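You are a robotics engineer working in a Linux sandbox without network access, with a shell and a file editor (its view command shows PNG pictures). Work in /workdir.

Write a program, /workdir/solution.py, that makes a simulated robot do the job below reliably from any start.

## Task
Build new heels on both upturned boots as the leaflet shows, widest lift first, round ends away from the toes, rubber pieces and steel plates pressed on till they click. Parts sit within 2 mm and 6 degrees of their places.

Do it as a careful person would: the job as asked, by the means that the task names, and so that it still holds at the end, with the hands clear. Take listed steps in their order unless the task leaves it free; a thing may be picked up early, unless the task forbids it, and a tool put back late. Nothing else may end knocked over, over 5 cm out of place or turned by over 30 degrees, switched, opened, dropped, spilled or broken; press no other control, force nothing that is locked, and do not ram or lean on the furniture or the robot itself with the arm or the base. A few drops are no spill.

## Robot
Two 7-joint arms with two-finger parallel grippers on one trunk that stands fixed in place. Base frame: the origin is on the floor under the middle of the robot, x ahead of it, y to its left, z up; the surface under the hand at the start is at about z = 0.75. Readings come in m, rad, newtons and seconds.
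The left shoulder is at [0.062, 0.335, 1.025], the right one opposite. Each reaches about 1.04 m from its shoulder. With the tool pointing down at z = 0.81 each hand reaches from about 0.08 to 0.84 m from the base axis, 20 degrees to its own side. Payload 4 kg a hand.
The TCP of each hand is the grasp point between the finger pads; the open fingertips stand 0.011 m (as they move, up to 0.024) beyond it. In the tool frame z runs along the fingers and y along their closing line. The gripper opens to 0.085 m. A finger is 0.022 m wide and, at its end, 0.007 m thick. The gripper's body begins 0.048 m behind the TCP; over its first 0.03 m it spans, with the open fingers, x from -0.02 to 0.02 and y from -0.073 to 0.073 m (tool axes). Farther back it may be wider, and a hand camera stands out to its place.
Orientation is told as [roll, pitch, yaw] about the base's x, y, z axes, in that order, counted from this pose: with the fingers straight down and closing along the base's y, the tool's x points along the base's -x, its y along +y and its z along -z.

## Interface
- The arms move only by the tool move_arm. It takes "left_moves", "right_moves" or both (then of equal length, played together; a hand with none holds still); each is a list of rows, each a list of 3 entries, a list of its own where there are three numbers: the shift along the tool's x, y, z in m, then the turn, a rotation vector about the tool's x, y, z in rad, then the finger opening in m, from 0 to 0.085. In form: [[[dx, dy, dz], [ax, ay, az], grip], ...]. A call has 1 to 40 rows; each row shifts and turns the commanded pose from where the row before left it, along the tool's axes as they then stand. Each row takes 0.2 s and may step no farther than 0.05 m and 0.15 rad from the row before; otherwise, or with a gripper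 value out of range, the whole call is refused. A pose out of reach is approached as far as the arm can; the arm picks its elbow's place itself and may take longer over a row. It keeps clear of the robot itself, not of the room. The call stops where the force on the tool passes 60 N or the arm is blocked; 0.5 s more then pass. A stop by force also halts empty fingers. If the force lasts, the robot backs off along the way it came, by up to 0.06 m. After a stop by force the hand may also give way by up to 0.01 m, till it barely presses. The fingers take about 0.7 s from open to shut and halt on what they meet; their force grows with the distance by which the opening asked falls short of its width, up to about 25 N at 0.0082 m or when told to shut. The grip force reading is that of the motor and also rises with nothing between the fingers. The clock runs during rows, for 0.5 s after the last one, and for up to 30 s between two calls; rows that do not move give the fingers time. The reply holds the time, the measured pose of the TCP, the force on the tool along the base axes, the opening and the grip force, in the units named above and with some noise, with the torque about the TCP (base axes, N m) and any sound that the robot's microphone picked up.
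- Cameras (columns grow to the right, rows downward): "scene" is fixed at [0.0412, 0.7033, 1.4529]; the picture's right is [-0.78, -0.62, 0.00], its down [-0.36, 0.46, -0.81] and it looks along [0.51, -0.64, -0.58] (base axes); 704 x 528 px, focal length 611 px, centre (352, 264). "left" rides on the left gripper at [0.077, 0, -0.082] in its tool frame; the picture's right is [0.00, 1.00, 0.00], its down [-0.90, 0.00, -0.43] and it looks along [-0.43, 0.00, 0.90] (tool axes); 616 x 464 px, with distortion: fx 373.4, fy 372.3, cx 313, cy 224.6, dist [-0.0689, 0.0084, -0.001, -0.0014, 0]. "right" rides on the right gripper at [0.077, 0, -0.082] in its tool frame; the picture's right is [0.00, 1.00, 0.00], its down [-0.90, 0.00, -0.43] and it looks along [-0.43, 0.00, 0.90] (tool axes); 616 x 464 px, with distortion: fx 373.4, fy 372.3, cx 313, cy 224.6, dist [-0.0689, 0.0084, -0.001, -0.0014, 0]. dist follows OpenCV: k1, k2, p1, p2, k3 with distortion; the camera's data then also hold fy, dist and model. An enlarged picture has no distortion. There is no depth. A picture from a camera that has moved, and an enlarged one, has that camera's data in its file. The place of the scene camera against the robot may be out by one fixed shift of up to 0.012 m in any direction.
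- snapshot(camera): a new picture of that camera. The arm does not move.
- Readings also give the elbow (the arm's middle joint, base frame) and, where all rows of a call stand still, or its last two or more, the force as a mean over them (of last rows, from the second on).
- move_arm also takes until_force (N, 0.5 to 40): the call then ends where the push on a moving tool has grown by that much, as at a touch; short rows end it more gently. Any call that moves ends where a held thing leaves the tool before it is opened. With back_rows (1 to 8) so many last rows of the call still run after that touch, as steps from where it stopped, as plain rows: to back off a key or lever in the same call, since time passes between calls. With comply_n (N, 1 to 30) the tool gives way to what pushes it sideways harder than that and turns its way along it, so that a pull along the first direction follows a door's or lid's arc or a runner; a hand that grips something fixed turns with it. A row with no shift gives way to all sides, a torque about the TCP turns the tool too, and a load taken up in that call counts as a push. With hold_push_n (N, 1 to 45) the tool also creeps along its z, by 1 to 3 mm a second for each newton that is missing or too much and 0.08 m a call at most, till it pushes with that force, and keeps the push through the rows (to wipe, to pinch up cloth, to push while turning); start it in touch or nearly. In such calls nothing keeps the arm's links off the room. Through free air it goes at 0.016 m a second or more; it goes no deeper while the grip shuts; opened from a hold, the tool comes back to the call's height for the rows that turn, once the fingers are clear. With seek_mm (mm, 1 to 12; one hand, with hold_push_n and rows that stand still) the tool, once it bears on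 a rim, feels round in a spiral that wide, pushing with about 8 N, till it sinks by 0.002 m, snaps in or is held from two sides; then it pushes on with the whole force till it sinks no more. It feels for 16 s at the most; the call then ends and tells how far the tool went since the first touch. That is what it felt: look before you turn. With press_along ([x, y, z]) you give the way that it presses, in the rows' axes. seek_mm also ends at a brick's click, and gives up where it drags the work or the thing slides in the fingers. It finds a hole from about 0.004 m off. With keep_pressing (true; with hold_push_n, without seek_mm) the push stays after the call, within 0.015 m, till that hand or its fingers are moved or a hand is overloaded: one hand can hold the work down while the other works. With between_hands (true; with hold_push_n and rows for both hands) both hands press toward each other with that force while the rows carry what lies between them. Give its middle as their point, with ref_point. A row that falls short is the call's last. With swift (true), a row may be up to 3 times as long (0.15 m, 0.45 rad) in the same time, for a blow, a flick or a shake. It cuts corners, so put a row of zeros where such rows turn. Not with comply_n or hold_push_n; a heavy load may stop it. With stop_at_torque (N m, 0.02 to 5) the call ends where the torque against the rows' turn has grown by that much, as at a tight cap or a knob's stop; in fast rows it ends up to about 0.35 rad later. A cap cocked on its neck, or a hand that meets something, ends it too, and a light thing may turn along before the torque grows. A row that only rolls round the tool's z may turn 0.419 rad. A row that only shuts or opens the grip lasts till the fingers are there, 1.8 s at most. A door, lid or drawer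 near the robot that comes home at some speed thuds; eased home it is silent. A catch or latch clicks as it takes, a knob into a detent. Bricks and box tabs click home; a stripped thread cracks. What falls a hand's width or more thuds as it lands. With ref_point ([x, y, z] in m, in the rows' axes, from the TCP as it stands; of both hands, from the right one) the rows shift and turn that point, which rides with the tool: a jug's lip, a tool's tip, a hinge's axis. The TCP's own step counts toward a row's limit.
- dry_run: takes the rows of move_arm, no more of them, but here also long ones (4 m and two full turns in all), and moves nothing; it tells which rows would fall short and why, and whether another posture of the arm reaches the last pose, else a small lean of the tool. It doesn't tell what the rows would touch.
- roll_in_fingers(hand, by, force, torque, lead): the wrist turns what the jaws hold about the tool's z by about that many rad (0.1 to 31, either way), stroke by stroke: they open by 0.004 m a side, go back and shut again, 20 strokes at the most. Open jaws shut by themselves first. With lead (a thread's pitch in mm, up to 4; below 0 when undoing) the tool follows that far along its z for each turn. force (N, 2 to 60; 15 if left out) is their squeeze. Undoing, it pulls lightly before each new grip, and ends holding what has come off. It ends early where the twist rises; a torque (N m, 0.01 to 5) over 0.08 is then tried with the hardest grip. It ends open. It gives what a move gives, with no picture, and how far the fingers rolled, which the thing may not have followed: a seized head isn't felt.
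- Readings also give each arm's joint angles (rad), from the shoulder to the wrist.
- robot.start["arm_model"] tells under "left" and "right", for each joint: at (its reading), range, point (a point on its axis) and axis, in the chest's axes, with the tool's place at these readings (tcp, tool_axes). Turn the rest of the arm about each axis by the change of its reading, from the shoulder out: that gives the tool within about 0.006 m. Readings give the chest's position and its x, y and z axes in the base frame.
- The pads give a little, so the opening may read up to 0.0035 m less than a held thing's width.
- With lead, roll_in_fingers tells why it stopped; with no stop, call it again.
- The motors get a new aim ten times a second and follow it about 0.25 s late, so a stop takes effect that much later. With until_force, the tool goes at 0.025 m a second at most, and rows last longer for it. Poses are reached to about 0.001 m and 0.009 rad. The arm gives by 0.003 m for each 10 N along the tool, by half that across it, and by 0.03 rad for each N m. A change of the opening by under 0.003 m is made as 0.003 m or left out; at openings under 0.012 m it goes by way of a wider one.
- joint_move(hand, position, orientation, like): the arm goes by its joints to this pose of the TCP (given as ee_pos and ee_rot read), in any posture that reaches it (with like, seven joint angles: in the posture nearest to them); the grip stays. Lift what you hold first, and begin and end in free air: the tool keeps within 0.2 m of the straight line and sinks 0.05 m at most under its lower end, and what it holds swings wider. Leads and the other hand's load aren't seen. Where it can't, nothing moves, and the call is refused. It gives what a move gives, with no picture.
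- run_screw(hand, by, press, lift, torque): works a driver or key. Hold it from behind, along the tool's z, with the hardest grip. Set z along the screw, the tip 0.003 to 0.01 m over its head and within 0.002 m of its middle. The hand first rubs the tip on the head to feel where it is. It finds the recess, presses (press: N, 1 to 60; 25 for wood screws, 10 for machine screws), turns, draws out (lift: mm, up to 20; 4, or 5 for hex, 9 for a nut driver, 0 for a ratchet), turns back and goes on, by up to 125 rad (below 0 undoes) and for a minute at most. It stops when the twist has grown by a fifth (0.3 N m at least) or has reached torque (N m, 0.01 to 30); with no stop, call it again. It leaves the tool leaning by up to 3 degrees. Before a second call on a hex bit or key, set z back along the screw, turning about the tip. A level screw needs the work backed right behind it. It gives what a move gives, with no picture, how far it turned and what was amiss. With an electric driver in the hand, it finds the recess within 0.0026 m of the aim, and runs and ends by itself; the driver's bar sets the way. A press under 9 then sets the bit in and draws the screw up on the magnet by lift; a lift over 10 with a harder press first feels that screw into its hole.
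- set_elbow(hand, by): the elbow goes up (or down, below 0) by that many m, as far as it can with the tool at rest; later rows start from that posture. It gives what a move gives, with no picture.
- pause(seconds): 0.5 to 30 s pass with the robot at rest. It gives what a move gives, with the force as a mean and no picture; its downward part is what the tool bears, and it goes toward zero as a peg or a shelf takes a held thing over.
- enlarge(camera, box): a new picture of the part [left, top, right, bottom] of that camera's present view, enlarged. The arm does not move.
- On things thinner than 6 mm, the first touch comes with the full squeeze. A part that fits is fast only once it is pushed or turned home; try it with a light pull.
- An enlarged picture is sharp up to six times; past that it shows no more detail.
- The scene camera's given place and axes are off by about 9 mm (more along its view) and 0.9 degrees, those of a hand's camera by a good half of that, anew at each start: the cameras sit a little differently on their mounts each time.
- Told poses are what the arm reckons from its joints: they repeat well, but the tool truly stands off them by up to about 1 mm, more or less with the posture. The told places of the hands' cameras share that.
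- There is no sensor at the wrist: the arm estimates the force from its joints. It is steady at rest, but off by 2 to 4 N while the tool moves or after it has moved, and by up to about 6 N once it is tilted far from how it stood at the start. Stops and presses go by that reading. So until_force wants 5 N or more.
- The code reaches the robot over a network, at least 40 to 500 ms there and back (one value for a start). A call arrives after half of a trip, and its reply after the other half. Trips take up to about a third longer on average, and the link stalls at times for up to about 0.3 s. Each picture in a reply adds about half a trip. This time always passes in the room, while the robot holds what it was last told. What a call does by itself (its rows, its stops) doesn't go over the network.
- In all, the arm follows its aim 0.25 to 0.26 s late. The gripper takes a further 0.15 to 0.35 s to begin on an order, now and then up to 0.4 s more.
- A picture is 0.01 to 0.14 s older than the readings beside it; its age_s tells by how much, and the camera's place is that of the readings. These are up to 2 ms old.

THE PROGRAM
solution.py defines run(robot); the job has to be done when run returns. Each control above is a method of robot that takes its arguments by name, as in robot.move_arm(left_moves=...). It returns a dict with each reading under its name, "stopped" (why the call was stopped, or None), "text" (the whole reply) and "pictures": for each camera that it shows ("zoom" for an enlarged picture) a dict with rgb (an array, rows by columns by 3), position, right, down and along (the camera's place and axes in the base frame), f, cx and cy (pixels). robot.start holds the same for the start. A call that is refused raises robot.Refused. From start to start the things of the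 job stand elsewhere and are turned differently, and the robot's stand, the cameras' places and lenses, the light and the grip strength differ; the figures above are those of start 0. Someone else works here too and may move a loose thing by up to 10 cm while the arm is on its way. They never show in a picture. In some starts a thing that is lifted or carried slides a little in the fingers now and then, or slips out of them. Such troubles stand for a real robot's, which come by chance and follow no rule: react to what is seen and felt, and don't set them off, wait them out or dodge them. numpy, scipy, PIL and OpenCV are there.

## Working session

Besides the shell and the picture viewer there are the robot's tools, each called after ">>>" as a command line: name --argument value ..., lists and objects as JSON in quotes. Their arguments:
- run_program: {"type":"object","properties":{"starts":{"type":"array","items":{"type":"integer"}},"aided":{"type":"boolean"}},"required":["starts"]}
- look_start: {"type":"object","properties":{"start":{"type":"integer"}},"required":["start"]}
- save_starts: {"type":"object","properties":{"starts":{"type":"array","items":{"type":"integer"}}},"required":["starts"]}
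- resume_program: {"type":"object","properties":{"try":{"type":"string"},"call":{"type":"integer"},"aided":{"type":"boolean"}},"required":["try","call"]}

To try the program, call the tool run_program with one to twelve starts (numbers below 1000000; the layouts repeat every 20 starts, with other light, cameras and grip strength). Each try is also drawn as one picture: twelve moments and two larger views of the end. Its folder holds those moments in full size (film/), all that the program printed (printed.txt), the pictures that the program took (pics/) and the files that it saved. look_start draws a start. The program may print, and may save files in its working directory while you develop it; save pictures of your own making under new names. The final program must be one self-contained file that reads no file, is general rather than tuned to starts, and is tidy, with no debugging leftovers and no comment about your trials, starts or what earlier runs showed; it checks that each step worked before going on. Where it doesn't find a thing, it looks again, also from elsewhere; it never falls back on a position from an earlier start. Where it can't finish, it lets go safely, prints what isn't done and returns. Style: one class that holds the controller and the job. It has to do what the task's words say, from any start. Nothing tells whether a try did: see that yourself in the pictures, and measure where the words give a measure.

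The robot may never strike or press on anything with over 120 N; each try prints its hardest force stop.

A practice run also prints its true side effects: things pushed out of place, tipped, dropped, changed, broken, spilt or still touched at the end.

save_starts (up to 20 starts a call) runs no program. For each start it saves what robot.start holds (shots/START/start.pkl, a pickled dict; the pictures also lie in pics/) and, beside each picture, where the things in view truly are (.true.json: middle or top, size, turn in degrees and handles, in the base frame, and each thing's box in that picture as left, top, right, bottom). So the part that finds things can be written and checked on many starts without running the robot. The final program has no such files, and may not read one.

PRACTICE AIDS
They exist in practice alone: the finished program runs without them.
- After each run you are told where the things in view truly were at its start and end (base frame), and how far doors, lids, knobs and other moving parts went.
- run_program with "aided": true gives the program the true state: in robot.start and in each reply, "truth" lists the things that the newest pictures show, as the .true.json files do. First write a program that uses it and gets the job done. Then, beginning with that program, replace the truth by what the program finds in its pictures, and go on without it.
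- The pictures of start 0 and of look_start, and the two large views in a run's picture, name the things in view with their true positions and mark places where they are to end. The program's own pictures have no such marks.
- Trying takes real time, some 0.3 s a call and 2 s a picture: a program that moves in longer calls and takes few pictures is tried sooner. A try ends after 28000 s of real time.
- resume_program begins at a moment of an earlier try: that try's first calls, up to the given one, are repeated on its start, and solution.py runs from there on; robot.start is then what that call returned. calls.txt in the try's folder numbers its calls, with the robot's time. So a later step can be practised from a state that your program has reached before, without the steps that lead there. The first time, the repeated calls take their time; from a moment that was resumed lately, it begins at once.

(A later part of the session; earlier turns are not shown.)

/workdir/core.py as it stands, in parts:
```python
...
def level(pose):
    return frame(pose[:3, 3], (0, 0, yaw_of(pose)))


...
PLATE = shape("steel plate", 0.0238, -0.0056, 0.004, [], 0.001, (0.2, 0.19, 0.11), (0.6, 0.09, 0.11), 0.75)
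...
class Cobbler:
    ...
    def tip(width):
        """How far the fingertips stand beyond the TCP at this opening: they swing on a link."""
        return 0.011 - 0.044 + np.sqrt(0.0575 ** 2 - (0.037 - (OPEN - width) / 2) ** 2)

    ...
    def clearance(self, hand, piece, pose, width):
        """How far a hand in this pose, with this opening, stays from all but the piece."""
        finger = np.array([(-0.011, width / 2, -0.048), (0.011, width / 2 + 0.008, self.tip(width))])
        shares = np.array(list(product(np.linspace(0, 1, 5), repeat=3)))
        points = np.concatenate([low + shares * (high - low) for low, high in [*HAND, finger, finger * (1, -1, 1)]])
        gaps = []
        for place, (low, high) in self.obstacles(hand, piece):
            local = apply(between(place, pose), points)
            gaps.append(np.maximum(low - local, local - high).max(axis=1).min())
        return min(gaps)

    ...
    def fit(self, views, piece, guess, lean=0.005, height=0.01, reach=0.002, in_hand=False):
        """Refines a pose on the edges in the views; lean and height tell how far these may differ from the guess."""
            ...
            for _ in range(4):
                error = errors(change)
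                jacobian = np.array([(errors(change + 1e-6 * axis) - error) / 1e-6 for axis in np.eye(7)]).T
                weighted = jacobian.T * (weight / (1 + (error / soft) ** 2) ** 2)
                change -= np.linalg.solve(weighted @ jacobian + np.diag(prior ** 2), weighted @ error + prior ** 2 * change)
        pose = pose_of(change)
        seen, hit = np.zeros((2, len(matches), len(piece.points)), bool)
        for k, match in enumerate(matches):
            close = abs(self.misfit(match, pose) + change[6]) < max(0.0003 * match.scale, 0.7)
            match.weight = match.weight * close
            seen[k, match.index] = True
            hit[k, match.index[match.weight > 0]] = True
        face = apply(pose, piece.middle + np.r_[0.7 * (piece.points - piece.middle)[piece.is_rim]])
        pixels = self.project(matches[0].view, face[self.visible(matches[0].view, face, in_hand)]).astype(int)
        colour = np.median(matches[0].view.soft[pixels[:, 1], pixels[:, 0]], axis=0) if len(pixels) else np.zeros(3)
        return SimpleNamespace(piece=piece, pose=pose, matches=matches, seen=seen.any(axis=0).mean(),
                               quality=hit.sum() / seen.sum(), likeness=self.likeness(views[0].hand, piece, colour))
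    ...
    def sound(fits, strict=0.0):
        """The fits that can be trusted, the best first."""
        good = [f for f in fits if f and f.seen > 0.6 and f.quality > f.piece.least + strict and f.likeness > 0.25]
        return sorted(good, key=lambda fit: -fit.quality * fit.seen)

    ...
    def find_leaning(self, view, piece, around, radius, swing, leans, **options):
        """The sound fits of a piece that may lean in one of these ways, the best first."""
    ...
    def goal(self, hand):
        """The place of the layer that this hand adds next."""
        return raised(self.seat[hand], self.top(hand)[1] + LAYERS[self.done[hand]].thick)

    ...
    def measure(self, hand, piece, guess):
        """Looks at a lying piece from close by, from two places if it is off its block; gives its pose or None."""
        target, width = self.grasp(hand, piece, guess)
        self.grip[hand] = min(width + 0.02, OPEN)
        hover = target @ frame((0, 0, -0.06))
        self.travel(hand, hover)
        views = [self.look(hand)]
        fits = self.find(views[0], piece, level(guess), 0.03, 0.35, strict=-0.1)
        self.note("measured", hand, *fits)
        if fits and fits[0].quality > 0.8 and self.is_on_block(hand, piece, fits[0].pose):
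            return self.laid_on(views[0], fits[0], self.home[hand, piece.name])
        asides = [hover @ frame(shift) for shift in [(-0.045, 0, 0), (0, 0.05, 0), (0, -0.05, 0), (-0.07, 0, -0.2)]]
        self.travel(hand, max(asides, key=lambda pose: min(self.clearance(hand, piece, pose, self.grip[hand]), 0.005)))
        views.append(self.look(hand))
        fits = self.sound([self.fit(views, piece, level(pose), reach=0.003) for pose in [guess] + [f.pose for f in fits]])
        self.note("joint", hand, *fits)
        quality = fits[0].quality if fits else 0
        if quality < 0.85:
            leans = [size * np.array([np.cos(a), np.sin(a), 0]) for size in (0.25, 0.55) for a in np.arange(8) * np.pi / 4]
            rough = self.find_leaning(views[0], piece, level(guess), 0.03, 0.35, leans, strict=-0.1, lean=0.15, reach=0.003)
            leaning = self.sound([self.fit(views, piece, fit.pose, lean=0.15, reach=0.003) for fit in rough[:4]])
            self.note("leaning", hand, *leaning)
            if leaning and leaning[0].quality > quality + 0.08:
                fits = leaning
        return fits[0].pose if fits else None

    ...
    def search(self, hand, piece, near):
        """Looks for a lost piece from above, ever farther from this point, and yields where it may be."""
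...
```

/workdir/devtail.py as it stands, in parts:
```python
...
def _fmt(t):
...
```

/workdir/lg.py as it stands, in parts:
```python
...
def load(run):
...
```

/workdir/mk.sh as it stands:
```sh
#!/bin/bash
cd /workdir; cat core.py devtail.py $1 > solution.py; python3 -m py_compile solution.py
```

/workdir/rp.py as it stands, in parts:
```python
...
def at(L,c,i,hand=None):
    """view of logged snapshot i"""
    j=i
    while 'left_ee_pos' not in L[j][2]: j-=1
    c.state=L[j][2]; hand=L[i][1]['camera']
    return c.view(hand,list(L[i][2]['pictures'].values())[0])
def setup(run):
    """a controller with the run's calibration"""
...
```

View /workdir/v/a.jpg

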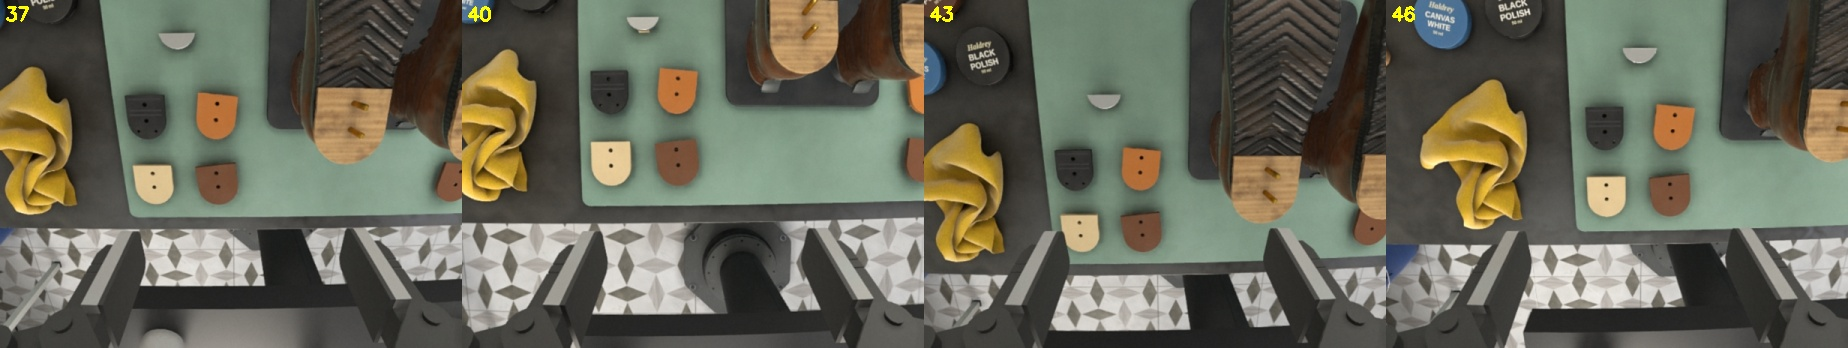

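```bash
cd /workdir && python3 - <<'E'
s=open('core.py').read()
def rep(a,b,n=1):
    global s
    assert s.count(a)==n,(s.count(a),a)
    s=s.replace(a,b)
rep("width / 2 + 0.008, self.tip(width))])","width / 2 + 0.008, self.tip(width) + self.extra[hand])])")
rep("< max(0.0003 * match.scale, 0.7)","< max((0.0001 + 0.0002 * len(views)) * match.scale, 0.7)")
rep("""        fits = self.sound([self.fit(views, piece, level(pose), reach=0.003) for pose in [guess] + [f.pose for f in fits]])
""","""        starts = [guess] + [fit.pose for fit in fits]
        fits = self.sound([self.fit(views, piece, level(pose), reach=0.003) for pose in starts], -0.05)
""")
rep("for fit in rough[:4]])","for fit in rough[:4]], -0.05)")
open('core.py','w').write(s)
E
./mk.sh; python3 - <<'E'
exec(open('/workdir/rp.py').read())
L,c=setup('13.8')
vars(c).update(pickle.load(open('runs/013_start8/ck309.pkl','rb')))
vs=[at(L,c,304),at(L,c,307)]; g=c.goal('left')
print([_fmt(f) for f in c.sound([c.fit(vs,PLATE,g,reach=0.003)],-1)])
leans = [size * np.array([np.cos(a), np.sin(a), 0]) for size in (0.25, 0.55) for a in np.arange(8) * np.pi / 4]
rough=c.find_leaning(vs[0],PLATE,g,0.03,0.35,leans,strict=-0.1,lean=.15,reach=.003)
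for f in rough[:4]:
    j=c.fit(vs,PLATE,f.pose,lean=.15,reach=.003); print(_fmt(f),'->',_fmt(j))
E
```

```text
['steel plate q0.38 s1.00 c0.92 <566.8 80.5 961.1 | -0.0 -0.0 0.8>']
steel plate q0.94 s1.00 c0.92 <567.4 81.7 949.9 | 0.1 31.6 0.9> -> steel plate q0.79 s1.00 c0.92 <566.7 82.1 950.0 | 1.3 34.6 1.7>
steel plate q0.83 s1.00 c0.92 <568.2 80.3 949.6 | -2.1 15.5 0.0> -> steel plate q0.69 s1.00 c0.92 <567.5 81.7 950.4 | 1.1 18.0 1.4>
steel plate q0.83 s1.00 c0.92 <568.6 78.9 947.7 | -6.3 12.1 -1.2> -> steel plate q0.77 s1.00 c0.92 <567.7 81.6 950.7 | -1.5 16.4 0.8>
steel plate q0.81 s1.00 c0.92 <568.2 80.7 950.3 | 0.2 15.3 0.9> -> steel plate q0.70 s1.00 c0.92 <567.5 81.8 950.5 | 2.4 18.1 1.8>
```

>>> run_program --starts '[5,8,10,11,12,13,14,15,16,17,18,19]' --aided true

```text
start 5: the program ran to its end; ended at 663 s after 417 calls; force stops 0; side effects: none; picture: runs/014_start5/film.png
truly, at the start (base frame, m): wide heel lift middle [0.448, 0.2, 0.772], turned -84.0 degrees; medium heel lift middle [0.449, 0.295, 0.772], turned -90.0 degrees; narrow heel lift middle [0.55, 0.2, 0.772], turned -96.0 degrees; wide heel lift middle [0.448, -0.17, 0.772], turned -96.0 degrees; medium heel lift middle [0.449, -0.265, 0.772], turned -90.0 degrees; narrow heel lift middle [0.549, -0.17, 0.772], turned -84.0 degrees; rubber top piece middle [0.55, 0.295, 0.773], turned -90.0 degrees; steel heel plate middle [0.646, 0.247, 0.768], turned -90.0 degrees; rubber top piece middle [0.55, -0.265, 0.773], turned -90.0 degrees; steel heel plate middle [0.646, -0.217, 0.768], turned -90.0 degrees; boot last stand middle [0.662, 0.015, 0.853], turned -90.0 degrees; heeling board middle [0.595, 0.015, 0.759], turned -90.0 degrees
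truly, at the end (base frame, m): wide heel lift middle [0.569, 0.077, 0.926], turned -90.0 degrees; wide heel lift middle [0.569, -0.047, 0.926], turned -90.0 degrees; medium heel lift middle [0.569, -0.047, 0.932], turned -90.0 degrees; narrow heel lift middle [0.57, -0.047, 0.938], turned -90.0 degrees; rubber top piece middle [0.57, 0.077, 0.945], turned -90.0 degrees; steel heel plate middle [0.551, 0.077, 0.949], turned -90.0 degrees; rubber top piece middle [0.57, -0.047, 0.945], turned -90.0 degrees; yellow duster middle [0.499, 0.479, 0.767], its own corners [[0.406, 0.513, 0.751], [0.409, 0.43, 0.759], [0.59, 0.477, 0.751], [0.509, 0.584, 0.751]], 28% lying open; beige rag middle [0.542, -0.469, 0.767], its own corners [[0.553, -0.475, 0.753], [0.625, -0.516, 0.753], [0.474, -0.572, 0.757], [0.47, -0.429, 0.753]], 38% lying open; black-bristled shoe brush middle [0.681, -0.431, 0.768], turned -108.0 degrees; black polish lid middle [0.71, 0.41, 0.764], turned -80.0 degrees; boot last stand middle [0.662, 0.015, 0.853], turned -90.0 degrees; heeling board middle [0.595, 0.015, 0.759], turned -90.0 degrees
Both heels are built.

start 8: the program ran to its end; ended at 623 s after 441 calls; force stops 0; side effects: none; picture: runs/014_start8/film.png
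truly, at the start (base frame, m): wide heel lift middle [0.448, 0.2, 0.772], turned -84.0 degrees; medium heel lift middle [0.449, 0.295, 0.772], turned -90.0 degrees; narrow heel lift middle [0.55, 0.2, 0.772], turned -96.0 degrees; wide heel lift middle [0.448, -0.17, 0.772], turned -96.0 degrees; medium heel lift middle [0.449, -0.265, 0.772], turned -90.0 degrees; narrow heel lift middle [0.549, -0.17, 0.772], turned -84.0 degrees; rubber top piece middle [0.55, 0.295, 0.773], turned -90.0 degrees; steel heel plate middle [0.646, 0.247, 0.768], turned -90.0 degrees; rubber top piece middle [0.55, -0.265, 0.773], turned -90.0 degrees; steel heel plate middle [0.646, -0.217, 0.768], turned -90.0 degrees; boot last stand middle [0.662, 0.015, 0.853], turned -90.0 degrees; heeling board middle [0.595, 0.015, 0.759], turned -90.0 degrees
truly, at the end (base frame, m): wide heel lift middle [0.568, 0.077, 0.926], turned -91.0 degrees; medium heel lift middle [0.57, 0.077, 0.932], turned -91.0 degrees; narrow heel lift middle [0.57, 0.077, 0.938], turned -91.0 degrees; wide heel lift middle [0.568, -0.047, 0.926], turned -90.0 degrees; medium heel lift middle [0.569, -0.047, 0.932], turned -90.0 degrees; narrow heel lift middle [0.57, -0.047, 0.938], turned -90.0 degrees; rubber top piece middle [0.57, 0.077, 0.945], turned -90.0 degrees; steel heel plate middle [0.551, 0.077, 0.949], turned -90.0 degrees; rubber top piece middle [0.57, -0.047, 0.945], turned -90.0 degrees; steel heel plate middle [0.551, -0.047, 0.949], turned -90.0 degrees; yellow duster middle [0.499, 0.479, 0.767], its own corners [[0.406, 0.513, 0.751], [0.409, 0.43, 0.759], [0.59, 0.477, 0.751], [0.509, 0.584, 0.751]], 28% lying open; beige rag middle [0.542, -0.469, 0.767], its own corners [[0.553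, -0.475, 0.753], [0.625, -0.516, 0.753], [0.474, -0.572, 0.757], [0.47, -0.429, 0.753]], 38% lying open; black-bristled shoe brush middle [0.681, -0.431, 0.768], turned -108.0 degrees; black polish lid middle [0.71, 0.41, 0.764], turned -80.0 degrees; black polish tin middle [0.71, 0.41, 0.758], turned -80.0 degrees; boot last stand middle [0.662, 0.015, 0.853], turned -90.0 degrees
Trying again: the left hand was stopped on its way: stopped in row 3 (left hand): the held thing left the tool; the commanded pose is now the measured one.
Both heels are built.

start 10: the program ran to its end; ended at 659 s after 412 calls; force stops 0; side effects: none; picture: runs/014_start10/film.png
truly, at the start (base frame, m): wide heel lift middle [0.348, 0.3, 0.772], turned -84.0 degrees; medium heel lift middle [0.349, 0.395, 0.772], turned -90.0 degrees; narrow heel lift middle [0.45, 0.3, 0.772], turned -96.0 degrees; wide heel lift middle [0.348, -0.07, 0.772], turned -96.0 degrees; medium heel lift middle [0.349, -0.165, 0.772], turned -90.0 degrees; narrow heel lift middle [0.449, -0.07, 0.772], turned -84.0 degrees; rubber top piece middle [0.45, 0.395, 0.773], turned -90.0 degrees; steel heel plate middle [0.546, 0.347, 0.768], turned -90.0 degrees; rubber top piece middle [0.45, -0.165, 0.773], turned -90.0 degrees; steel heel plate middle [0.546, -0.117, 0.768], turned -90.0 degrees; boot last stand middle [0.562, 0.115, 0.853], turned -90.0 degrees; heeling board middle [0.495, 0.115, 0.759], turned -90.0 degrees
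truly, at the end (base frame, m): wide heel lift middle [0.469, 0.177, 0.926], turned -90.0 degrees; narrow heel lift middle [0.47, 0.177, 0.938], turned -90.0 degrees; wide heel lift middle [0.469, 0.053, 0.926], turned -90.0 degrees; medium heel lift middle [0.469, 0.053, 0.932], turned -91.0 degrees; narrow heel lift middle [0.47, 0.053, 0.938], turned -91.0 degrees; rubber top piece middle [0.47, 0.177, 0.945], turned -91.0 degrees; steel heel plate middle [0.451, 0.177, 0.949], turned -91.0 degrees; rubber top piece middle [0.47, 0.053, 0.945], turned -90.0 degrees; steel heel plate middle [0.451, 0.053, 0.949], turned -90.0 degrees; yellow duster middle [0.399, 0.579, 0.767], its own corners [[0.306, 0.613, 0.751], [0.309, 0.53, 0.759], [0.49, 0.577, 0.751], [0.409, 0.684, 0.751]], 28% lying open; beige rag middle [0.442, -0.369, 0.767], its own corners [[0.453, -0.375, 0.753], [0.525, -0.416, 0.753], [0.374, -0.472, 0.757], [0.37, -0.329, 0.753]], 38% lying open; black polish lid middle [0.61, 0.51, 0.764], turned -80.0 degrees; black-bristled shoe brush middle [0.581, -0.331, 0.768], turned -108.0 degrees; black polish tin middle [0.61, 0.51, 0.758], turned -80.0 degrees; boot last stand middle [0.562, 0.115, 0.853], turned -90.0 degrees; canvas white lid middle [0.6, 0.61, 0.764], turned -105.0 degrees
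Both heels are built.

start 11: the program ran to its end; ended at 572 s after 407 calls; force stops 0; side effects: none; picture: runs/014_start11/film.png
truly, at the start (base frame, m): wide heel lift middle [0.348, 0.2, 0.772], turned -84.0 degrees; medium heel lift middle [0.349, 0.295, 0.772], turned -90.0 degrees; narrow heel lift middle [0.45, 0.2, 0.772], turned -96.0 degrees; wide heel lift middle [0.348, -0.17, 0.772], turned -96.0 degrees; medium heel lift middle [0.349, -0.265, 0.772], turned -90.0 degrees; narrow heel lift middle [0.449, -0.17, 0.772], turned -84.0 degrees; rubber top piece middle [0.45, 0.295, 0.773], turned -90.0 degrees; steel heel plate middle [0.546, 0.247, 0.768], turned -90.0 degrees; rubber top piece middle [0.45, -0.265, 0.773], turned -90.0 degrees; steel heel plate middle [0.546, -0.217, 0.768], turned -90.0 degrees; boot last stand middle [0.562, 0.015, 0.853], turned -90.0 degrees; heeling board middle [0.495, 0.015, 0.759], turned -90.0 degrees; yellow duster middle [0.399, 0.479, 0.767], its own corners [[0.306, 0.513, 0.751], [0.309, 0.43, 0.759], [0.49, 0.477, 0.751], [0.409, 0.584, 0.751]], 28% lying open; black polish lid middle [0.61, 0.41, 0.764], turned -80.0 degrees; black polish tin middle [0.61, 0.41, 0.758], turned -80.0 degrees
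truly, at the end (base frame, m): wide heel lift middle [0.469, 0.076, 0.926], turned -90.0 degrees; medium heel lift middle [0.469, 0.076, 0.932], turned -90.0 degrees; narrow heel lift middle [0.47, 0.076, 0.938], turned -90.0 degrees; wide heel lift middle [0.469, -0.047, 0.926], turned -90.0 degrees; medium heel lift middle [0.469, -0.047, 0.932], turned -91.0 degrees; narrow heel lift middle [0.47, -0.047, 0.938], turned -91.0 degrees; rubber top piece middle [0.47, 0.077, 0.945], turned -90.0 degrees; steel heel plate middle [0.451, 0.077, 0.949], turned -91.0 degrees; rubber top piece middle [0.47, -0.047, 0.945], turned -90.0 degrees; yellow duster middle [0.399, 0.479, 0.767], its own corners [[0.306, 0.513, 0.751], [0.309, 0.43, 0.759], [0.49, 0.477, 0.751], [0.409, 0.584, 0.751]], 28% lying open; beige rag middle [0.442, -0.469, 0.767], its own corners [[0.453, -0.475, 0.753], [0.525, -0.516, 0.753], [0.374, -0.572, 0.757], [0.37, -0.429, 0.753]], 38% lying open; black polish lid middle [0.61, 0.41, 0.764], turned -80.0 degrees; black-bristled shoe brush middle [0.581, -0.431, 0.768], turned -108.0 degrees; black polish tin middle [0.61, 0.41, 0.758], turned -80.0 degrees; boot last stand middle [0.562, 0.015, 0.853], turned -90.0 degrees; canvas white lid middle [0.6, 0.51, 0.764], turned -105.0 degrees
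Both heels are built.

start 12: the program ran to its end; ended at 657 s after 426 calls; force stops 0; side effects: none; picture: runs/014_start12/film.png
truly, at the start (base frame, m): wide heel lift middle [0.448, 0.25, 0.772], turned -84.0 degrees; medium heel lift middle [0.449, 0.345, 0.772], turned -90.0 degrees; narrow heel lift middle [0.55, 0.25, 0.772], turned -96.0 degrees; wide heel lift middle [0.448, -0.12, 0.772], turned -96.0 degrees; medium heel lift middle [0.449, -0.215, 0.772], turned -90.0 degrees; narrow heel lift middle [0.549, -0.12, 0.772], turned -84.0 degrees; rubber top piece middle [0.55, 0.345, 0.773], turned -90.0 degrees; steel heel plate middle [0.646, 0.297, 0.768], turned -90.0 degrees; rubber top piece middle [0.55, -0.215, 0.773], turned -90.0 degrees; steel heel plate middle [0.646, -0.167, 0.768], turned -90.0 degrees; boot last stand middle [0.662, 0.065, 0.853], turned -90.0 degrees
truly, at the end (base frame, m): wide heel lift middle [0.569, 0.127, 0.926], turned -91.0 degrees; medium heel lift middle [0.57, 0.127, 0.932], turned -91.0 degrees; narrow heel lift middle [0.57, 0.127, 0.938], turned -91.0 degrees; wide heel lift middle [0.568, 0.004, 0.926], turned -90.0 degrees; medium heel lift middle [0.569, 0.004, 0.932], turned -90.0 degrees; narrow heel lift middle [0.57, 0.004, 0.938], turned -90.0 degrees; rubber top piece middle [0.57, 0.127, 0.945], turned -90.0 degrees; steel heel plate middle [0.551, 0.127, 0.949], turned -90.0 degrees; rubber top piece middle [0.57, 0.003, 0.945], turned -90.0 degrees; steel heel plate middle [0.551, 0.003, 0.949], turned -91.0 degrees; yellow duster middle [0.499, 0.529, 0.767], its own corners [[0.406, 0.563, 0.751], [0.409, 0.48, 0.759], [0.59, 0.527, 0.751], [0.509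, 0.634, 0.751]], 28% lying open; beige rag middle [0.542, -0.419, 0.767], its own corners [[0.553, -0.425, 0.753], [0.625, -0.466, 0.753], [0.474, -0.522, 0.757], [0.47, -0.379, 0.753]], 38% lying open; black-bristled shoe brush middle [0.681, -0.381, 0.768], turned -108.0 degrees; black polish lid middle [0.71, 0.46, 0.764], turned -80.0 degrees; black polish tin middle [0.71, 0.46, 0.758], turned -80.0 degrees; boot last stand middle [0.662, 0.065, 0.853], turned -90.0 degrees
Both heels are built.

start 13: the program ran to its end; ended at 534 s after 403 calls; force stops 0; side effects: none; picture: runs/014_start13/film.png
truly, at the start (base frame, m): wide heel lift middle [0.398, 0.15, 0.772], turned -84.0 degrees; medium heel lift middle [0.399, 0.245, 0.772], turned -90.0 degrees; narrow heel lift middle [0.5, 0.15, 0.772], turned -96.0 degrees; wide heel lift middle [0.398, -0.22, 0.772], turned -96.0 degrees; medium heel lift middle [0.399, -0.315, 0.772], turned -90.0 degrees; narrow heel lift middle [0.499, -0.22, 0.772], turned -84.0 degrees; rubber top piece middle [0.5, 0.245, 0.773], turned -90.0 degrees; steel heel plate middle [0.596, 0.197, 0.768], turned -90.0 degrees; rubber top piece middle [0.5, -0.315, 0.773], turned -90.0 degrees; steel heel plate middle [0.596, -0.267, 0.768], turned -90.0 degrees; boot last stand middle [0.612, -0.035, 0.853], turned -90.0 degrees
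truly, at the end (base frame, m): wide heel lift middle [0.519, 0.027, 0.926], turned -90.0 degrees; wide heel lift middle [0.519, -0.097, 0.926], turned -91.0 degrees; medium heel lift middle [0.519, -0.097, 0.932], turned -91.0 degrees; narrow heel lift middle [0.52, -0.097, 0.938], turned -91.0 degrees; rubber top piece middle [0.52, 0.027, 0.945], turned -90.0 degrees; steel heel plate middle [0.501, 0.027, 0.949], turned -90.0 degrees; rubber top piece middle [0.52, -0.097, 0.945], turned -90.0 degrees; yellow duster middle [0.448, 0.429, 0.767], its own corners [[0.356, 0.463, 0.751], [0.359, 0.38, 0.759], [0.54, 0.427, 0.751], [0.459, 0.534, 0.751]], 28% lying open; beige rag middle [0.492, -0.519, 0.767], its own corners [[0.503, -0.525, 0.753], [0.575, -0.566, 0.753], [0.424, -0.622, 0.757], [0.42, -0.479, 0.753]], 38% lying open; black-bristled shoe brush middle [0.631, -0.481, 0.768], turned -108.0 degrees; black polish lid middle [0.66, 0.36, 0.764], turned -80.0 degrees; boot last stand middle [0.612, -0.035, 0.853], turned -90.0 degrees; heeling board middle [0.545, -0.035, 0.759], turned -90.0 degrees; brown polish lid middle [0.75, 0.42, 0.764], turned -60.0 degrees
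Both heels are built.

start 14: the program ran to its end; ended at 690 s after 418 calls; force stops 0; side effects: none; picture: runs/014_start14/film.png
truly, at the start (base frame, m): wide heel lift middle [0.398, 0.3, 0.772], turned -84.0 degrees; medium heel lift middle [0.399, 0.395, 0.772], turned -90.0 degrees; narrow heel lift middle [0.5, 0.3, 0.772], turned -96.0 degrees; wide heel lift middle [0.398, -0.07, 0.772], turned -96.0 degrees; medium heel lift middle [0.399, -0.165, 0.772], turned -90.0 degrees; narrow heel lift middle [0.499, -0.07, 0.772], turned -84.0 degrees; rubber top piece middle [0.5, 0.395, 0.773], turned -90.0 degrees; steel heel plate middle [0.596, 0.347, 0.768], turned -90.0 degrees; rubber top piece middle [0.5, -0.165, 0.773], turned -90.0 degrees; steel heel plate middle [0.596, -0.117, 0.768], turned -90.0 degrees; boot last stand middle [0.612, 0.115, 0.853], turned -90.0 degrees; heeling board middle [0.545, 0.115, 0.759], turned -90.0 degrees; yellow duster middle [0.449, 0.579, 0.767], its own corners [[0.356, 0.613, 0.751], [0.359, 0.53, 0.759], [0.54, 0.577, 0.751], [0.459, 0.684, 0.751]], 28% lying open; beige rag middle [0.492, -0.369, 0.767], its own corners [[0.503, -0.375, 0.753], [0.575, -0.416, 0.753], [0.424, -0.472, 0.757], [0.42, -0.329, 0.753]], 38% lying open; black polish lid middle [0.66, 0.51, 0.764], turned -80.0 degrees; black-bristled shoe brush middle [0.631, -0.331, 0.768], turned -108.0 degrees
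truly, at the end (base frame, m): wide heel lift middle [0.519, 0.177, 0.926], turned -91.0 degrees; medium heel lift middle [0.519, 0.177, 0.932], turned -91.0 degrees; narrow heel lift middle [0.52, 0.177, 0.938], turned -91.0 degrees; wide heel lift middle [0.518, 0.053, 0.926], turned -90.0 degrees; medium heel lift middle [0.519, 0.053, 0.932], turned -89.0 degrees; narrow heel lift middle [0.52, 0.053, 0.938], turned -89.0 degrees; rubber top piece middle [0.52, 0.177, 0.945], turned -90.0 degrees; steel heel plate middle [0.501, 0.177, 0.949], turned -90.0 degrees; rubber top piece middle [0.52, 0.053, 0.945], turned -90.0 degrees; steel heel plate middle [0.501, 0.053, 0.949], turned -90.0 degrees; yellow duster middle [0.449, 0.579, 0.767], its own corners [[0.356, 0.613, 0.751], [0.359, 0.53, 0.759], [0.54, 0.577, 0.751], [0.459, 0.684, 0.751]], 28% lying open; beige rag middle [0.492, -0.369, 0.767], its own corners [[0.503, -0.375, 0.753], [0.575, -0.416, 0.753], [0.424, -0.472, 0.757], [0.42, -0.329, 0.753]], 38% lying open; black-bristled shoe brush middle [0.631, -0.331, 0.768], turned -108.0 degrees; black polish lid middle [0.66, 0.51, 0.764], turned -80.0 degrees; black polish tin middle [0.66, 0.51, 0.758], turned -80.0 degrees; boot last stand middle [0.612, 0.115, 0.853], turned -90.0 degrees
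Both heels are built.

start 15: the program ran to its end; ended at 707 s after 408 calls; force stops 0; side effects: none; picture: runs/014_start15/film.png
truly, at the start (base frame, m): wide heel lift middle [0.448, 0.2, 0.772], turned -84.0 degrees; medium heel lift middle [0.449, 0.295, 0.772], turned -90.0 degrees; narrow heel lift middle [0.55, 0.2, 0.772], turned -96.0 degrees; wide heel lift middle [0.448, -0.17, 0.772], turned -96.0 degrees; medium heel lift middle [0.449, -0.265, 0.772], turned -90.0 degrees; narrow heel lift middle [0.549, -0.17, 0.772], turned -84.0 degrees; rubber top piece middle [0.55, 0.295, 0.773], turned -90.0 degrees; steel heel plate middle [0.646, 0.247, 0.768], turned -90.0 degrees; rubber top piece middle [0.55, -0.265, 0.773], turned -90.0 degrees; steel heel plate middle [0.646, -0.217, 0.768], turned -90.0 degrees; boot last stand middle [0.662, 0.015, 0.853], turned -90.0 degrees; heeling board middle [0.595, 0.015, 0.759], turned -90.0 degrees; yellow duster middle [0.499, 0.479, 0.767], its own corners [[0.406, 0.513, 0.751], [0.409, 0.43, 0.759], [0.59, 0.477, 0.751], [0.509, 0.584, 0.751]], 28% lying open
truly, at the end (base frame, m): wide heel lift middle [0.568, 0.076, 0.926], turned -90.0 degrees; medium heel lift middle [0.57, 0.077, 0.932], turned -91.0 degrees; narrow heel lift middle [0.57, 0.077, 0.938], turned -91.0 degrees; wide heel lift middle [0.569, -0.048, 0.926], turned -90.0 degrees; medium heel lift middle [0.57, -0.047, 0.932], turned -90.0 degrees; narrow heel lift middle [0.57, -0.047, 0.938], turned -90.0 degrees; rubber top piece middle [0.57, 0.077, 0.945], turned -90.0 degrees; steel heel plate middle [0.551, 0.077, 0.949], turned -91.0 degrees; rubber top piece middle [0.57, -0.047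, 0.945], turned -89.0 degrees; steel heel plate middle [0.551, -0.047, 0.949], turned -89.0 degrees; yellow duster middle [0.499, 0.479, 0.767], its own corners [[0.406, 0.513, 0.751], [0.409, 0.43, 0.759], [0.59, 0.477, 0.751], [0.509, 0.584, 0.751]], 28% lying open; beige rag middle [0.542, -0.469, 0.767], its own corners [[0.553, -0.475, 0.753], [0.625, -0.516, 0.753], [0.474, -0.572, 0.757], [0.47, -0.429, 0.753]], 38% lying open; black-bristled shoe brush middle [0.681, -0.431, 0.768], turned -108.0 degrees; black polish lid middle [0.71, 0.41, 0.764], turned -80.0 degrees; black polish tin middle [0.71, 0.41, 0.758], turned -80.0 degrees; boot last stand middle [0.662, 0.015, 0.853], turned -90.0 degrees
Both heels are built.

start 16: the program ran to its end; ended at 718 s after 417 calls; force stops 0; side effects: none; picture: runs/014_start16/film.png
truly, at the start (base frame, m): wide heel lift middle [0.348, 0.15, 0.772], turned -84.0 degrees; medium heel lift middle [0.349, 0.245, 0.772], turned -90.0 degrees; narrow heel lift middle [0.45, 0.15, 0.772], turned -96.0 degrees; wide heel lift middle [0.348, -0.22, 0.772], turned -96.0 degrees; medium heel lift middle [0.349, -0.315, 0.772], turned -90.0 degrees; narrow heel lift middle [0.449, -0.22, 0.772], turned -84.0 degrees; rubber top piece middle [0.45, 0.245, 0.773], turned -90.0 degrees; steel heel plate middle [0.546, 0.197, 0.768], turned -90.0 degrees; rubber top piece middle [0.45, -0.315, 0.773], turned -90.0 degrees; steel heel plate middle [0.546, -0.267, 0.768], turned -90.0 degrees; boot last stand middle [0.562, -0.035, 0.853], turned -90.0 degrees; heeling board middle [0.495, -0.035, 0.759], turned -90.0 degrees
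truly, at the end (base frame, m): wide heel lift middle [0.469, 0.027, 0.926], turned -90.0 degrees; medium heel lift middle [0.469, 0.027, 0.932], turned -90.0 degrees; narrow heel lift middle [0.47, 0.027, 0.938], turned -90.0 degrees; wide heel lift middle [0.468, -0.097, 0.926], turned -90.0 degrees; medium heel lift middle [0.469, -0.097, 0.932], turned -90.0 degrees; narrow heel lift middle [0.47, -0.097, 0.938], turned -90.0 degrees; rubber top piece middle [0.47, 0.027, 0.945], turned -90.0 degrees; steel heel plate middle [0.451, 0.027, 0.949], turned -91.0 degrees; rubber top piece middle [0.47, -0.097, 0.945], turned -90.0 degrees; steel heel plate middle [0.451, -0.097, 0.949], turned -90.0 degrees; yellow duster middle [0.398, 0.429, 0.767], its own corners [[0.306, 0.463, 0.751], [0.309, 0.38, 0.759], [0.49, 0.427, 0.751], [0.409, 0.534, 0.751]], 28% lying open; beige rag middle [0.442, -0.519, 0.767], its own corners [[0.453, -0.525, 0.753], [0.525, -0.566, 0.753], [0.374, -0.622, 0.757], [0.37, -0.479, 0.753]], 38% lying open; black-bristled shoe brush middle [0.581, -0.481, 0.768], turned -108.0 degrees; black polish lid middle [0.61, 0.36, 0.764], turned -80.0 degrees; black polish tin middle [0.61, 0.36, 0.758], turned -80.0 degrees; boot last stand middle [0.562, -0.035, 0.853], turned -90.0 degrees
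Both heels are built.

start 17: the program ran to its end; ended at 633 s after 460 calls; force stops 0; side effects: none; picture: runs/014_start17/film.png
truly, at the start (base frame, m): wide heel lift middle [0.298, 0.2, 0.772], turned -84.0 degrees; medium heel lift middle [0.299, 0.295, 0.772], turned -90.0 degrees; narrow heel lift middle [0.4, 0.2, 0.772], turned -96.0 degrees; wide heel lift middle [0.298, -0.17, 0.772], turned -96.0 degrees; medium heel lift middle [0.299, -0.265, 0.772], turned -90.0 degrees; narrow heel lift middle [0.399, -0.17, 0.772], turned -84.0 degrees; rubber top piece middle [0.4, 0.295, 0.773], turned -90.0 degrees; steel heel plate middle [0.496, 0.247, 0.768], turned -90.0 degrees; rubber top piece middle [0.4, -0.265, 0.773], turned -90.0 degrees; steel heel plate middle [0.496, -0.217, 0.768], turned -90.0 degrees; boot last stand middle [0.512, 0.015, 0.853], turned -90.0 degrees; heeling board middle [0.445, 0.015, 0.759], turned -90.0 degrees
truly, at the end (base frame, m): wide heel lift middle [0.418, 0.077, 0.926], turned -90.0 degrees; wide heel lift middle [0.418, -0.047, 0.926], turned -90.0 degrees; medium heel lift middle [0.419, -0.047, 0.932], turned -90.0 degrees; narrow heel lift middle [0.42, -0.047, 0.938], turned -90.0 degrees; rubber top piece middle [0.42, 0.077, 0.945], turned -90.0 degrees; steel heel plate middle [0.401, 0.077, 0.949], turned -90.0 degrees; rubber top piece middle [0.42, -0.047, 0.945], turned -90.0 degrees; steel heel plate middle [0.401, -0.047, 0.949], turned -90.0 degrees; yellow duster middle [0.349, 0.479, 0.767], its own corners [[0.256, 0.513, 0.751], [0.259, 0.43, 0.759], [0.44, 0.477, 0.751], [0.359, 0.584, 0.751]], 28% lying open; beige rag middle [0.392, -0.469, 0.767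], its own corners [[0.403, -0.475, 0.753], [0.475, -0.516, 0.753], [0.324, -0.572, 0.757], [0.32, -0.429, 0.753]], 38% lying open; black-bristled shoe brush middle [0.531, -0.431, 0.768], turned -108.0 degrees; black polish lid middle [0.56, 0.41, 0.764], turned -80.0 degrees; boot last stand middle [0.512, 0.015, 0.853], turned -90.0 degrees; canvas white lid middle [0.55, 0.51, 0.764], turned -105.0 degrees; heeling board middle [0.445, 0.015, 0.759], turned -90.0 degrees; brown polish lid middle [0.65, 0.47, 0.764], turned -60.0 degrees
Trying again: the left medium lift lies badly in the fingers.
Both heels are built.

start 18: the program ran to its end; ended at 530 s after 404 calls; force stops 0; side effects: none; picture: runs/014_start18/film.png
truly, at the start (base frame, m): wide heel lift middle [0.348, 0.2, 0.772], turned -84.0 degrees; medium heel lift middle [0.349, 0.295, 0.772], turned -90.0 degrees; narrow heel lift middle [0.45, 0.2, 0.772], turned -96.0 degrees; wide heel lift middle [0.348, -0.17, 0.772], turned -96.0 degrees; medium heel lift middle [0.349, -0.265, 0.772], turned -90.0 degrees; narrow heel lift middle [0.449, -0.17, 0.772], turned -84.0 degrees; rubber top piece middle [0.45, 0.295, 0.773], turned -90.0 degrees; steel heel plate middle [0.546, 0.247, 0.768], turned -90.0 degrees; rubber top piece middle [0.45, -0.265, 0.773], turned -90.0 degrees; steel heel plate middle [0.546, -0.217, 0.768], turned -90.0 degrees; boot last stand middle [0.562, 0.015, 0.853], turned -90.0 degrees; heeling board middle [0.495, 0.015, 0.759], turned -90.0 degrees
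truly, at the end (base frame, m): wide heel lift middle [0.469, 0.077, 0.926], turned -90.0 degrees; medium heel lift middle [0.469, 0.077, 0.932], turned -90.0 degrees; narrow heel lift middle [0.47, 0.076, 0.938], turned -90.0 degrees; wide heel lift middle [0.469, -0.047, 0.926], turned -90.0 degrees; medium heel lift middle [0.469, -0.047, 0.932], turned -90.0 degrees; narrow heel lift middle [0.47, -0.047, 0.938], turned -90.0 degrees; rubber top piece middle [0.47, 0.077, 0.945], turned -90.0 degrees; steel heel plate middle [0.451, 0.077, 0.949], turned -90.0 degrees; rubber top piece middle [0.47, -0.047, 0.945], turned -90.0 degrees; steel heel plate middle [0.451, -0.047, 0.949], turned -91.0 degrees; yellow duster middle [0.399, 0.479, 0.767], its own corners [[0.306, 0.513, 0.751], [0.309, 0.43, 0.759], [0.49, 0.477, 0.751], [0.409, 0.584, 0.751]], 28% lying open; beige rag middle [0.442, -0.469, 0.767], its own corners [[0.453, -0.475, 0.753], [0.525, -0.516, 0.753], [0.374, -0.572, 0.757], [0.37, -0.429, 0.753]], 38% lying open; black-bristled shoe brush middle [0.581, -0.431, 0.768], turned -108.0 degrees; black polish lid middle [0.61, 0.41, 0.764], turned -80.0 degrees; boot last stand middle [0.562, 0.015, 0.853], turned -90.0 degrees; canvas white lid middle [0.6, 0.51, 0.764], turned -105.0 degrees
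Both heels are built.

start 19: the program ran to its end; ended at 538 s after 410 calls; force stops 0; side effects: none; picture: runs/014_start19/film.png
truly, at the start (base frame, m): wide heel lift middle [0.348, 0.2, 0.772], turned -84.0 degrees; medium heel lift middle [0.349, 0.295, 0.772], turned -90.0 degrees; narrow heel lift middle [0.45, 0.2, 0.772], turned -96.0 degrees; wide heel lift middle [0.348, -0.17, 0.772], turned -96.0 degrees; medium heel lift middle [0.349, -0.265, 0.772], turned -90.0 degrees; narrow heel lift middle [0.449, -0.17, 0.772], turned -84.0 degrees; rubber top piece middle [0.45, 0.295, 0.773], turned -90.0 degrees; steel heel plate middle [0.546, 0.247, 0.768], turned -90.0 degrees; rubber top piece middle [0.45, -0.265, 0.773], turned -90.0 degrees; steel heel plate middle [0.546, -0.217, 0.768], turned -90.0 degrees; boot last stand middle [0.562, 0.015, 0.853], turned -90.0 degrees; heeling board middle [0.495, 0.015, 0.759], turned -90.0 degrees; black polish lid middle [0.61, 0.41, 0.764], turned -80.0 degrees; yellow duster middle [0.399, 0.479, 0.767], its own corners [[0.306, 0.513, 0.751], [0.309, 0.43, 0.759], [0.49, 0.477, 0.751], [0.409, 0.584, 0.751]], 28% lying open; black polish tin middle [0.61, 0.41, 0.758], turned -80.0 degrees
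truly, at the end (base frame, m): wide heel lift middle [0.469, 0.076, 0.926], turned -90.0 degrees; medium heel lift middle [0.469, 0.076, 0.932], turned -90.0 degrees; narrow heel lift middle [0.47, 0.076, 0.938], turned -90.0 degrees; wide heel lift middle [0.469, -0.047, 0.926], turned -90.0 degrees; medium heel lift middle [0.47, -0.047, 0.932], turned -90.0 degrees; narrow heel lift middle [0.47, -0.047, 0.938], turned -92.0 degrees; rubber top piece middle [0.47, 0.077, 0.945], turned -91.0 degrees; steel heel plate middle [0.451, 0.077, 0.949], turned -90.0 degrees; rubber top piece middle [0.47, -0.047, 0.945], turned -90.0 degrees; yellow duster middle [0.399, 0.479, 0.767], its own corners [[0.306, 0.513, 0.751], [0.309, 0.43, 0.759], [0.49, 0.477, 0.751], [0.409, 0.584, 0.751]], 28% lying open; beige rag middle [0.442, -0.469, 0.767], its own corners [[0.453, -0.475, 0.753], [0.525, -0.516, 0.753], [0.374, -0.572, 0.757], [0.37, -0.429, 0.753]], 38% lying open; black-bristled shoe brush middle [0.581, -0.431, 0.768], turned -108.0 degrees; black polish lid middle [0.61, 0.41, 0.764], turned -80.0 degrees; boot last stand middle [0.562, 0.015, 0.853], turned -90.0 degrees; canvas white lid middle [0.6, 0.51, 0.764], turned -105.0 degrees; canvas white tin middle [0.6, 0.51, 0.758], turned -105.0 degrees
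Both heels are built.
```

```bash
cd /workdir; cat > st.py <<'E'
import sys,glob,re,numpy as np
b=int(sys.argv[1])
for d in sorted(glob.glob(f'runs/{b:03d}_start*'),key=lambda d:int(d.split('start')[1])):
    T=open(d+'/notes.txt').read().split('\n')
    def vals(key,k=3): return [np.array(re.search(r'<(.*?)\|',l)[1].split(),float) for l in T if re.match(r'#\d+ '+key+' ',l)]
    print(d.split('_')[1],'unw',sum('unwinding' in l for l in T),'seek',sum(' sought' in l for l in T),'trouble',sum('TROUBLE' in l for l in T),'leaning',sum(' leaning ' in l for l in T),
      'felt',[round(float(l.split()[2])*1000,1) for l in T if ' felt ' in l],'low',[float(v[2]) for v in vals('lowered')],'press',[float(v[2]) for v in vals('pressed')])
    print('     on heel',[v.tolist() for v in vals('located') if abs(v[2])<30][-2:],'minq',min([float(re.search(r' q([\d.]+)',l)[1]) for l in T if re.match(r'#\d+ joint \w+ \w',l)]),min([float(re.search(r' q([\d.]+)',l)[1]) for l in T if re.match(r'#\d+ held \w+ \w',l)]),min([float(re.search(r' q([\d.]+)',l)[1]) for l in T if re.match(r'#\d+ below \w+ \w',l)]),min([float(re.search(r' q([\d.]+)',l)[1]) for l in T if re.match(r'#\d+ before grip \w',l)]))
E
python3 st.py 14; grep -h -A1 unwinding runs/014_*/notes.txt | cut -c1-170 | head -30
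```

```text
start5 unw 0 seek 1 trouble 0 leaning 3 felt [-0.2, 0.7] low [3.9, 3.3, 4.9, 4.2, 3.9, 5.3, 2.4, 2.1, 1.8, 4.5] press [1.0, 1.6, 0.4, 0.9, 0.3, 0.4, -0.5, -0.4, -0.0, -0.1]
     on heel [[1.1, -0.7, 2.8], [-0.7, 2.0, 0.4]] minq 0.72 0.8 0.75 0.85
start8 unw 0 seek 0 trouble 1 leaning 2 felt [-0.6, -0.7] low [5.9, 5.5, 5.9, 4.4, 5.6, 5.0, 3.4, 1.9, 1.4, 1.5] press [0.5, 0.1, 0.0, 0.1, 0.2, -0.2, -0.3, -0.7, -0.4, -0.0]
     on heel [[1.5, 0.6, 1.8], [1.9, 0.5, 1.6]] minq 0.76 0.85 0.66 0.92
start10 unw 4 seek 1 trouble 0 leaning 2 felt [0.7, -0.2] low [5.9, 3.1, 6.1, 5.5, 5.8, 5.1, 2.2, 1.7, 1.4, 4.5] press [0.1, 1.5, 0.1, 0.4, -0.2, 0.2, -0.4, -0.5, -0.5, 0.2]
     on heel [[0.4, -1.3, 3.2], [-0.3, -0.1, 2.5]] minq 0.73 0.77 0.71 0.92
start11 unw 1 seek 2 trouble 0 leaning 2 felt [-0.1, -0.1] low [5.7, 6.3, 4.4, 7.0, 6.5, 5.6, 2.4, 2.8, 4.7, 4.7] press [0.0, 0.5, -0.2, 0.3, 0.2, -0.0, -0.5, -0.3, -0.1, -0.4]
     on heel [[0.8, -1.1, 2.7], [-0.5, 1.7, 2.9]] minq 0.82 0.82 0.8 0.94
start12 unw 2 seek 3 trouble 0 leaning 4 felt [-0.6, 1.1, -0.3, 0.2, -0.0] low [4.4, 22.8, 4.7, 3.9, 5.3, 6.1, 1.5, 5.4, 1.5, 4.9] press [1.1, 1.3, 0.6, 0.8, -0.1, 0.3, -0.0, -0.0, -0.2, -0.2]
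     on heel [[1.2, -0.5, 1.3], [-0.4, -1.2, 2.5]] minq 0.65 0.77 0.64 0.81
start13 unw 1 seek 0 trouble 0 leaning 3 felt [-0.3, -0.8] low [3.9, 5.3, 4.9, 7.2, 4.4, 6.1, 1.5, 1.8, 1.4, 1.6] press [0.7, 0.2, 0.3, 0.4, -0.0, 0.1, -0.3, -0.4, -0.1, -0.1]
     on heel [[1.9, -0.5, 2.5], [-0.4, -0.6, 2.1]] minq 0.83 0.78 0.73 0.87
start14 unw 2 seek 0 trouble 0 leaning 0 felt [-0.3, -0.5] low [5.5, 4.9, 4.1, 3.3, 5.1, 5.9, 1.9, 1.6, 1.4, 1.5] press [1.0, 1.3, 0.7, 0.5, 0.3, 0.5, -0.3, -0.5, -0.1, 0.0]
     on heel [[1.6, -0.7, 1.6], [0.9, 0.9, 2.0]] minq 0.87 0.83 0.74 0.94
start15 unw 0 seek 2 trouble 0 leaning 2 felt [-0.9, 0.1] low [23.6, 23.7, 3.5, 3.8, 5.1, 4.4, 1.3, 1.8, 1.7, 1.2] press [0.7, 0.1, 0.5, 0.2, 0.2, 0.1, -0.3, -0.5, 0.1, -0.1]
     on heel [[1.4, -0.9, 2.2], [1.9, 0.1, 2.9]] minq 0.82 0.83 0.67 0.77
start16 unw 2 seek 1 trouble 0 leaning 1 felt [-0.7, -0.7] low [3.4, 23.2, 4.6, 6.3, 3.6, 6.1, 1.7, 1.9, 1.8, 1.4] press [1.4, 1.0, 0.4, 0.3, 0.5, 0.3, -0.5, -0.3, -0.0, -0.1]
     on heel [[1.9, -1.2, 2.4], [1.4, 0.5, 1.4]] minq 0.82 0.74 0.75 0.92
start17 unw 2 seek 0 trouble 1 leaning 4 felt [-0.4, -0.7] low [5.1, 3.8, 6.0, 4.5, 4.0, 5.3, 1.5, 1.6, 2.0, 1.8] press [1.0, 1.2, 0.4, 0.4, 0.3, 0.3, -0.3, -0.4, -0.1, -0.1]
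     on heel [[2.0, 0.6, 1.1], [0.1, 0.3, 1.4]] minq 0.74 0.84 0.73 0.89
start18 unw 0 seek 0 trouble 0 leaning 2 felt [-1.1, -0.4] low [5.7, 3.7, 6.0, 3.7, 6.2, 4.9, 1.9, 1.8, 1.3, 1.8] press [1.1, 1.2, 0.9, 0.4, 0.2, 0.3, -0.6, -0.5, 0.0, 0.1]
     on heel [[2.3, -0.3, 2.3], [-0.3, -0.8, 1.8]] minq 0.72 0.84 0.72 0.87
start19 unw 0 seek 0 trouble 0 leaning 2 felt [1.4, -0.9] low [6.4, 4.9, 6.0, 6.4, 3.4, 5.4, 1.4, 1.7, 1.5, 1.6] press [0.6, 1.0, 0.4, 0.5, -0.0, 0.2, -0.3, -0.5, 0.1, -0.1]
     on heel [[0.4, 0.5, 2.6], [2.9, -0.6, 2.1]] minq 0.75 0.81 0.71 0.81
#1 unwinding left [1.99 -0.50 1.38 1.38 0.50 1.82 2.64] [-0.07 0.30 0.00 1.60 0.00 1.20 2.23]
#2 unwound left [-0.79 0.17 -0.89 1.33 0.14 1.69 3.06] e: [0.7, 0.6, 0.0]
--
#5 unwinding left [-1.29 0.52 -1.60 1.65 0.52 1.51 2.80] [-0.26 0.30 0.00 1.60 0.00 1.20 2.03]
#6 unwound left [-1.24 0.31 -1.28 1.65 0.30 1.41 3.06] .3, 0.2]
--
#10 unwinding left [-0.62 0.66 -1.13 1.28 0.41 1.90 2.68] [-0.06 0.30 0.00 1.60 0.00 1.20 2.24]
#11 unwound left [-0.41 0.51 -0.63 1.29 0.21 1.83 2.94] 0.1, -0.6, 0.3]
--
#37 unwinding right [0.79 0.70 0.93 0.99 -0.55 1.87 -0.05] [0.45 0.30 0.00 1.60 0.00 1.20 -0.39]
#38 unwound right [0.41 0.60 0.04 0.96 -0.09 1.77 -0.38]  -0.7, -0.6]
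--
#1 unwinding left [-0.63 0.24 -1.15 1.57 0.22 1.47 2.61] [0.30 0.30 0.00 1.60 0.00 1.20 2.60]
#2 unwound left [0.10 0.10 -0.21 1.59 0.02 1.44 2.83] , -0.6]
--
#1 unwinding left [-0.82 0.41 -1.61 1.42 0.41 1.72 2.42] [0.26 0.30 0.00 1.60 0.00 1.20 2.56]
#2 unwound left [-0.02 0.08 -0.30 1.44 0.02 1.64 2.87] 0.2, -0.4]
--
#36 unwinding right [1.33 0.18 1.04 1.72 -0.05 0.99 -0.31] [0.38 0.30 0.00 1.60 0.00 1.20 -0.47]
#37 unwound right [0.48 0.13 0.01 1.70 0.19 1.01 -0.55] 9, -0.2]
--
#2 unwinding right [-0.77 0.37 -1.51 1.42 0.38 1.69 2.45] [0.28 0.30 0.00 1.60 0.00 1.20 2.58]
#3 unwound right [-0.05 0.09 -0.36 1.44 0.04 1.62 2.83] .1, 1.3]
--
#1 unwinding left [-0.82 0.67 -1.66 1.45 0.67 1.72 2.39] [0.07 0.30 0.00 1.60 0.00 1.20 2.37]
#2 unwound left [-0.22 0.20 -0.35 1.47 0.07 1.48 3.01] 1, 1.4, -0.3]
--
#5 unwinding left [-1.03 0.51 -1.30 1.49 0.48 1.51 2.88] [-0.21 0.30 0.00 1.60 0.00 1.20 2.09]
#6 unwound left [-0.91 0.38 -0.99 1.49 0.31 1.45 3.06]  -0.2, 0.7]
--
```

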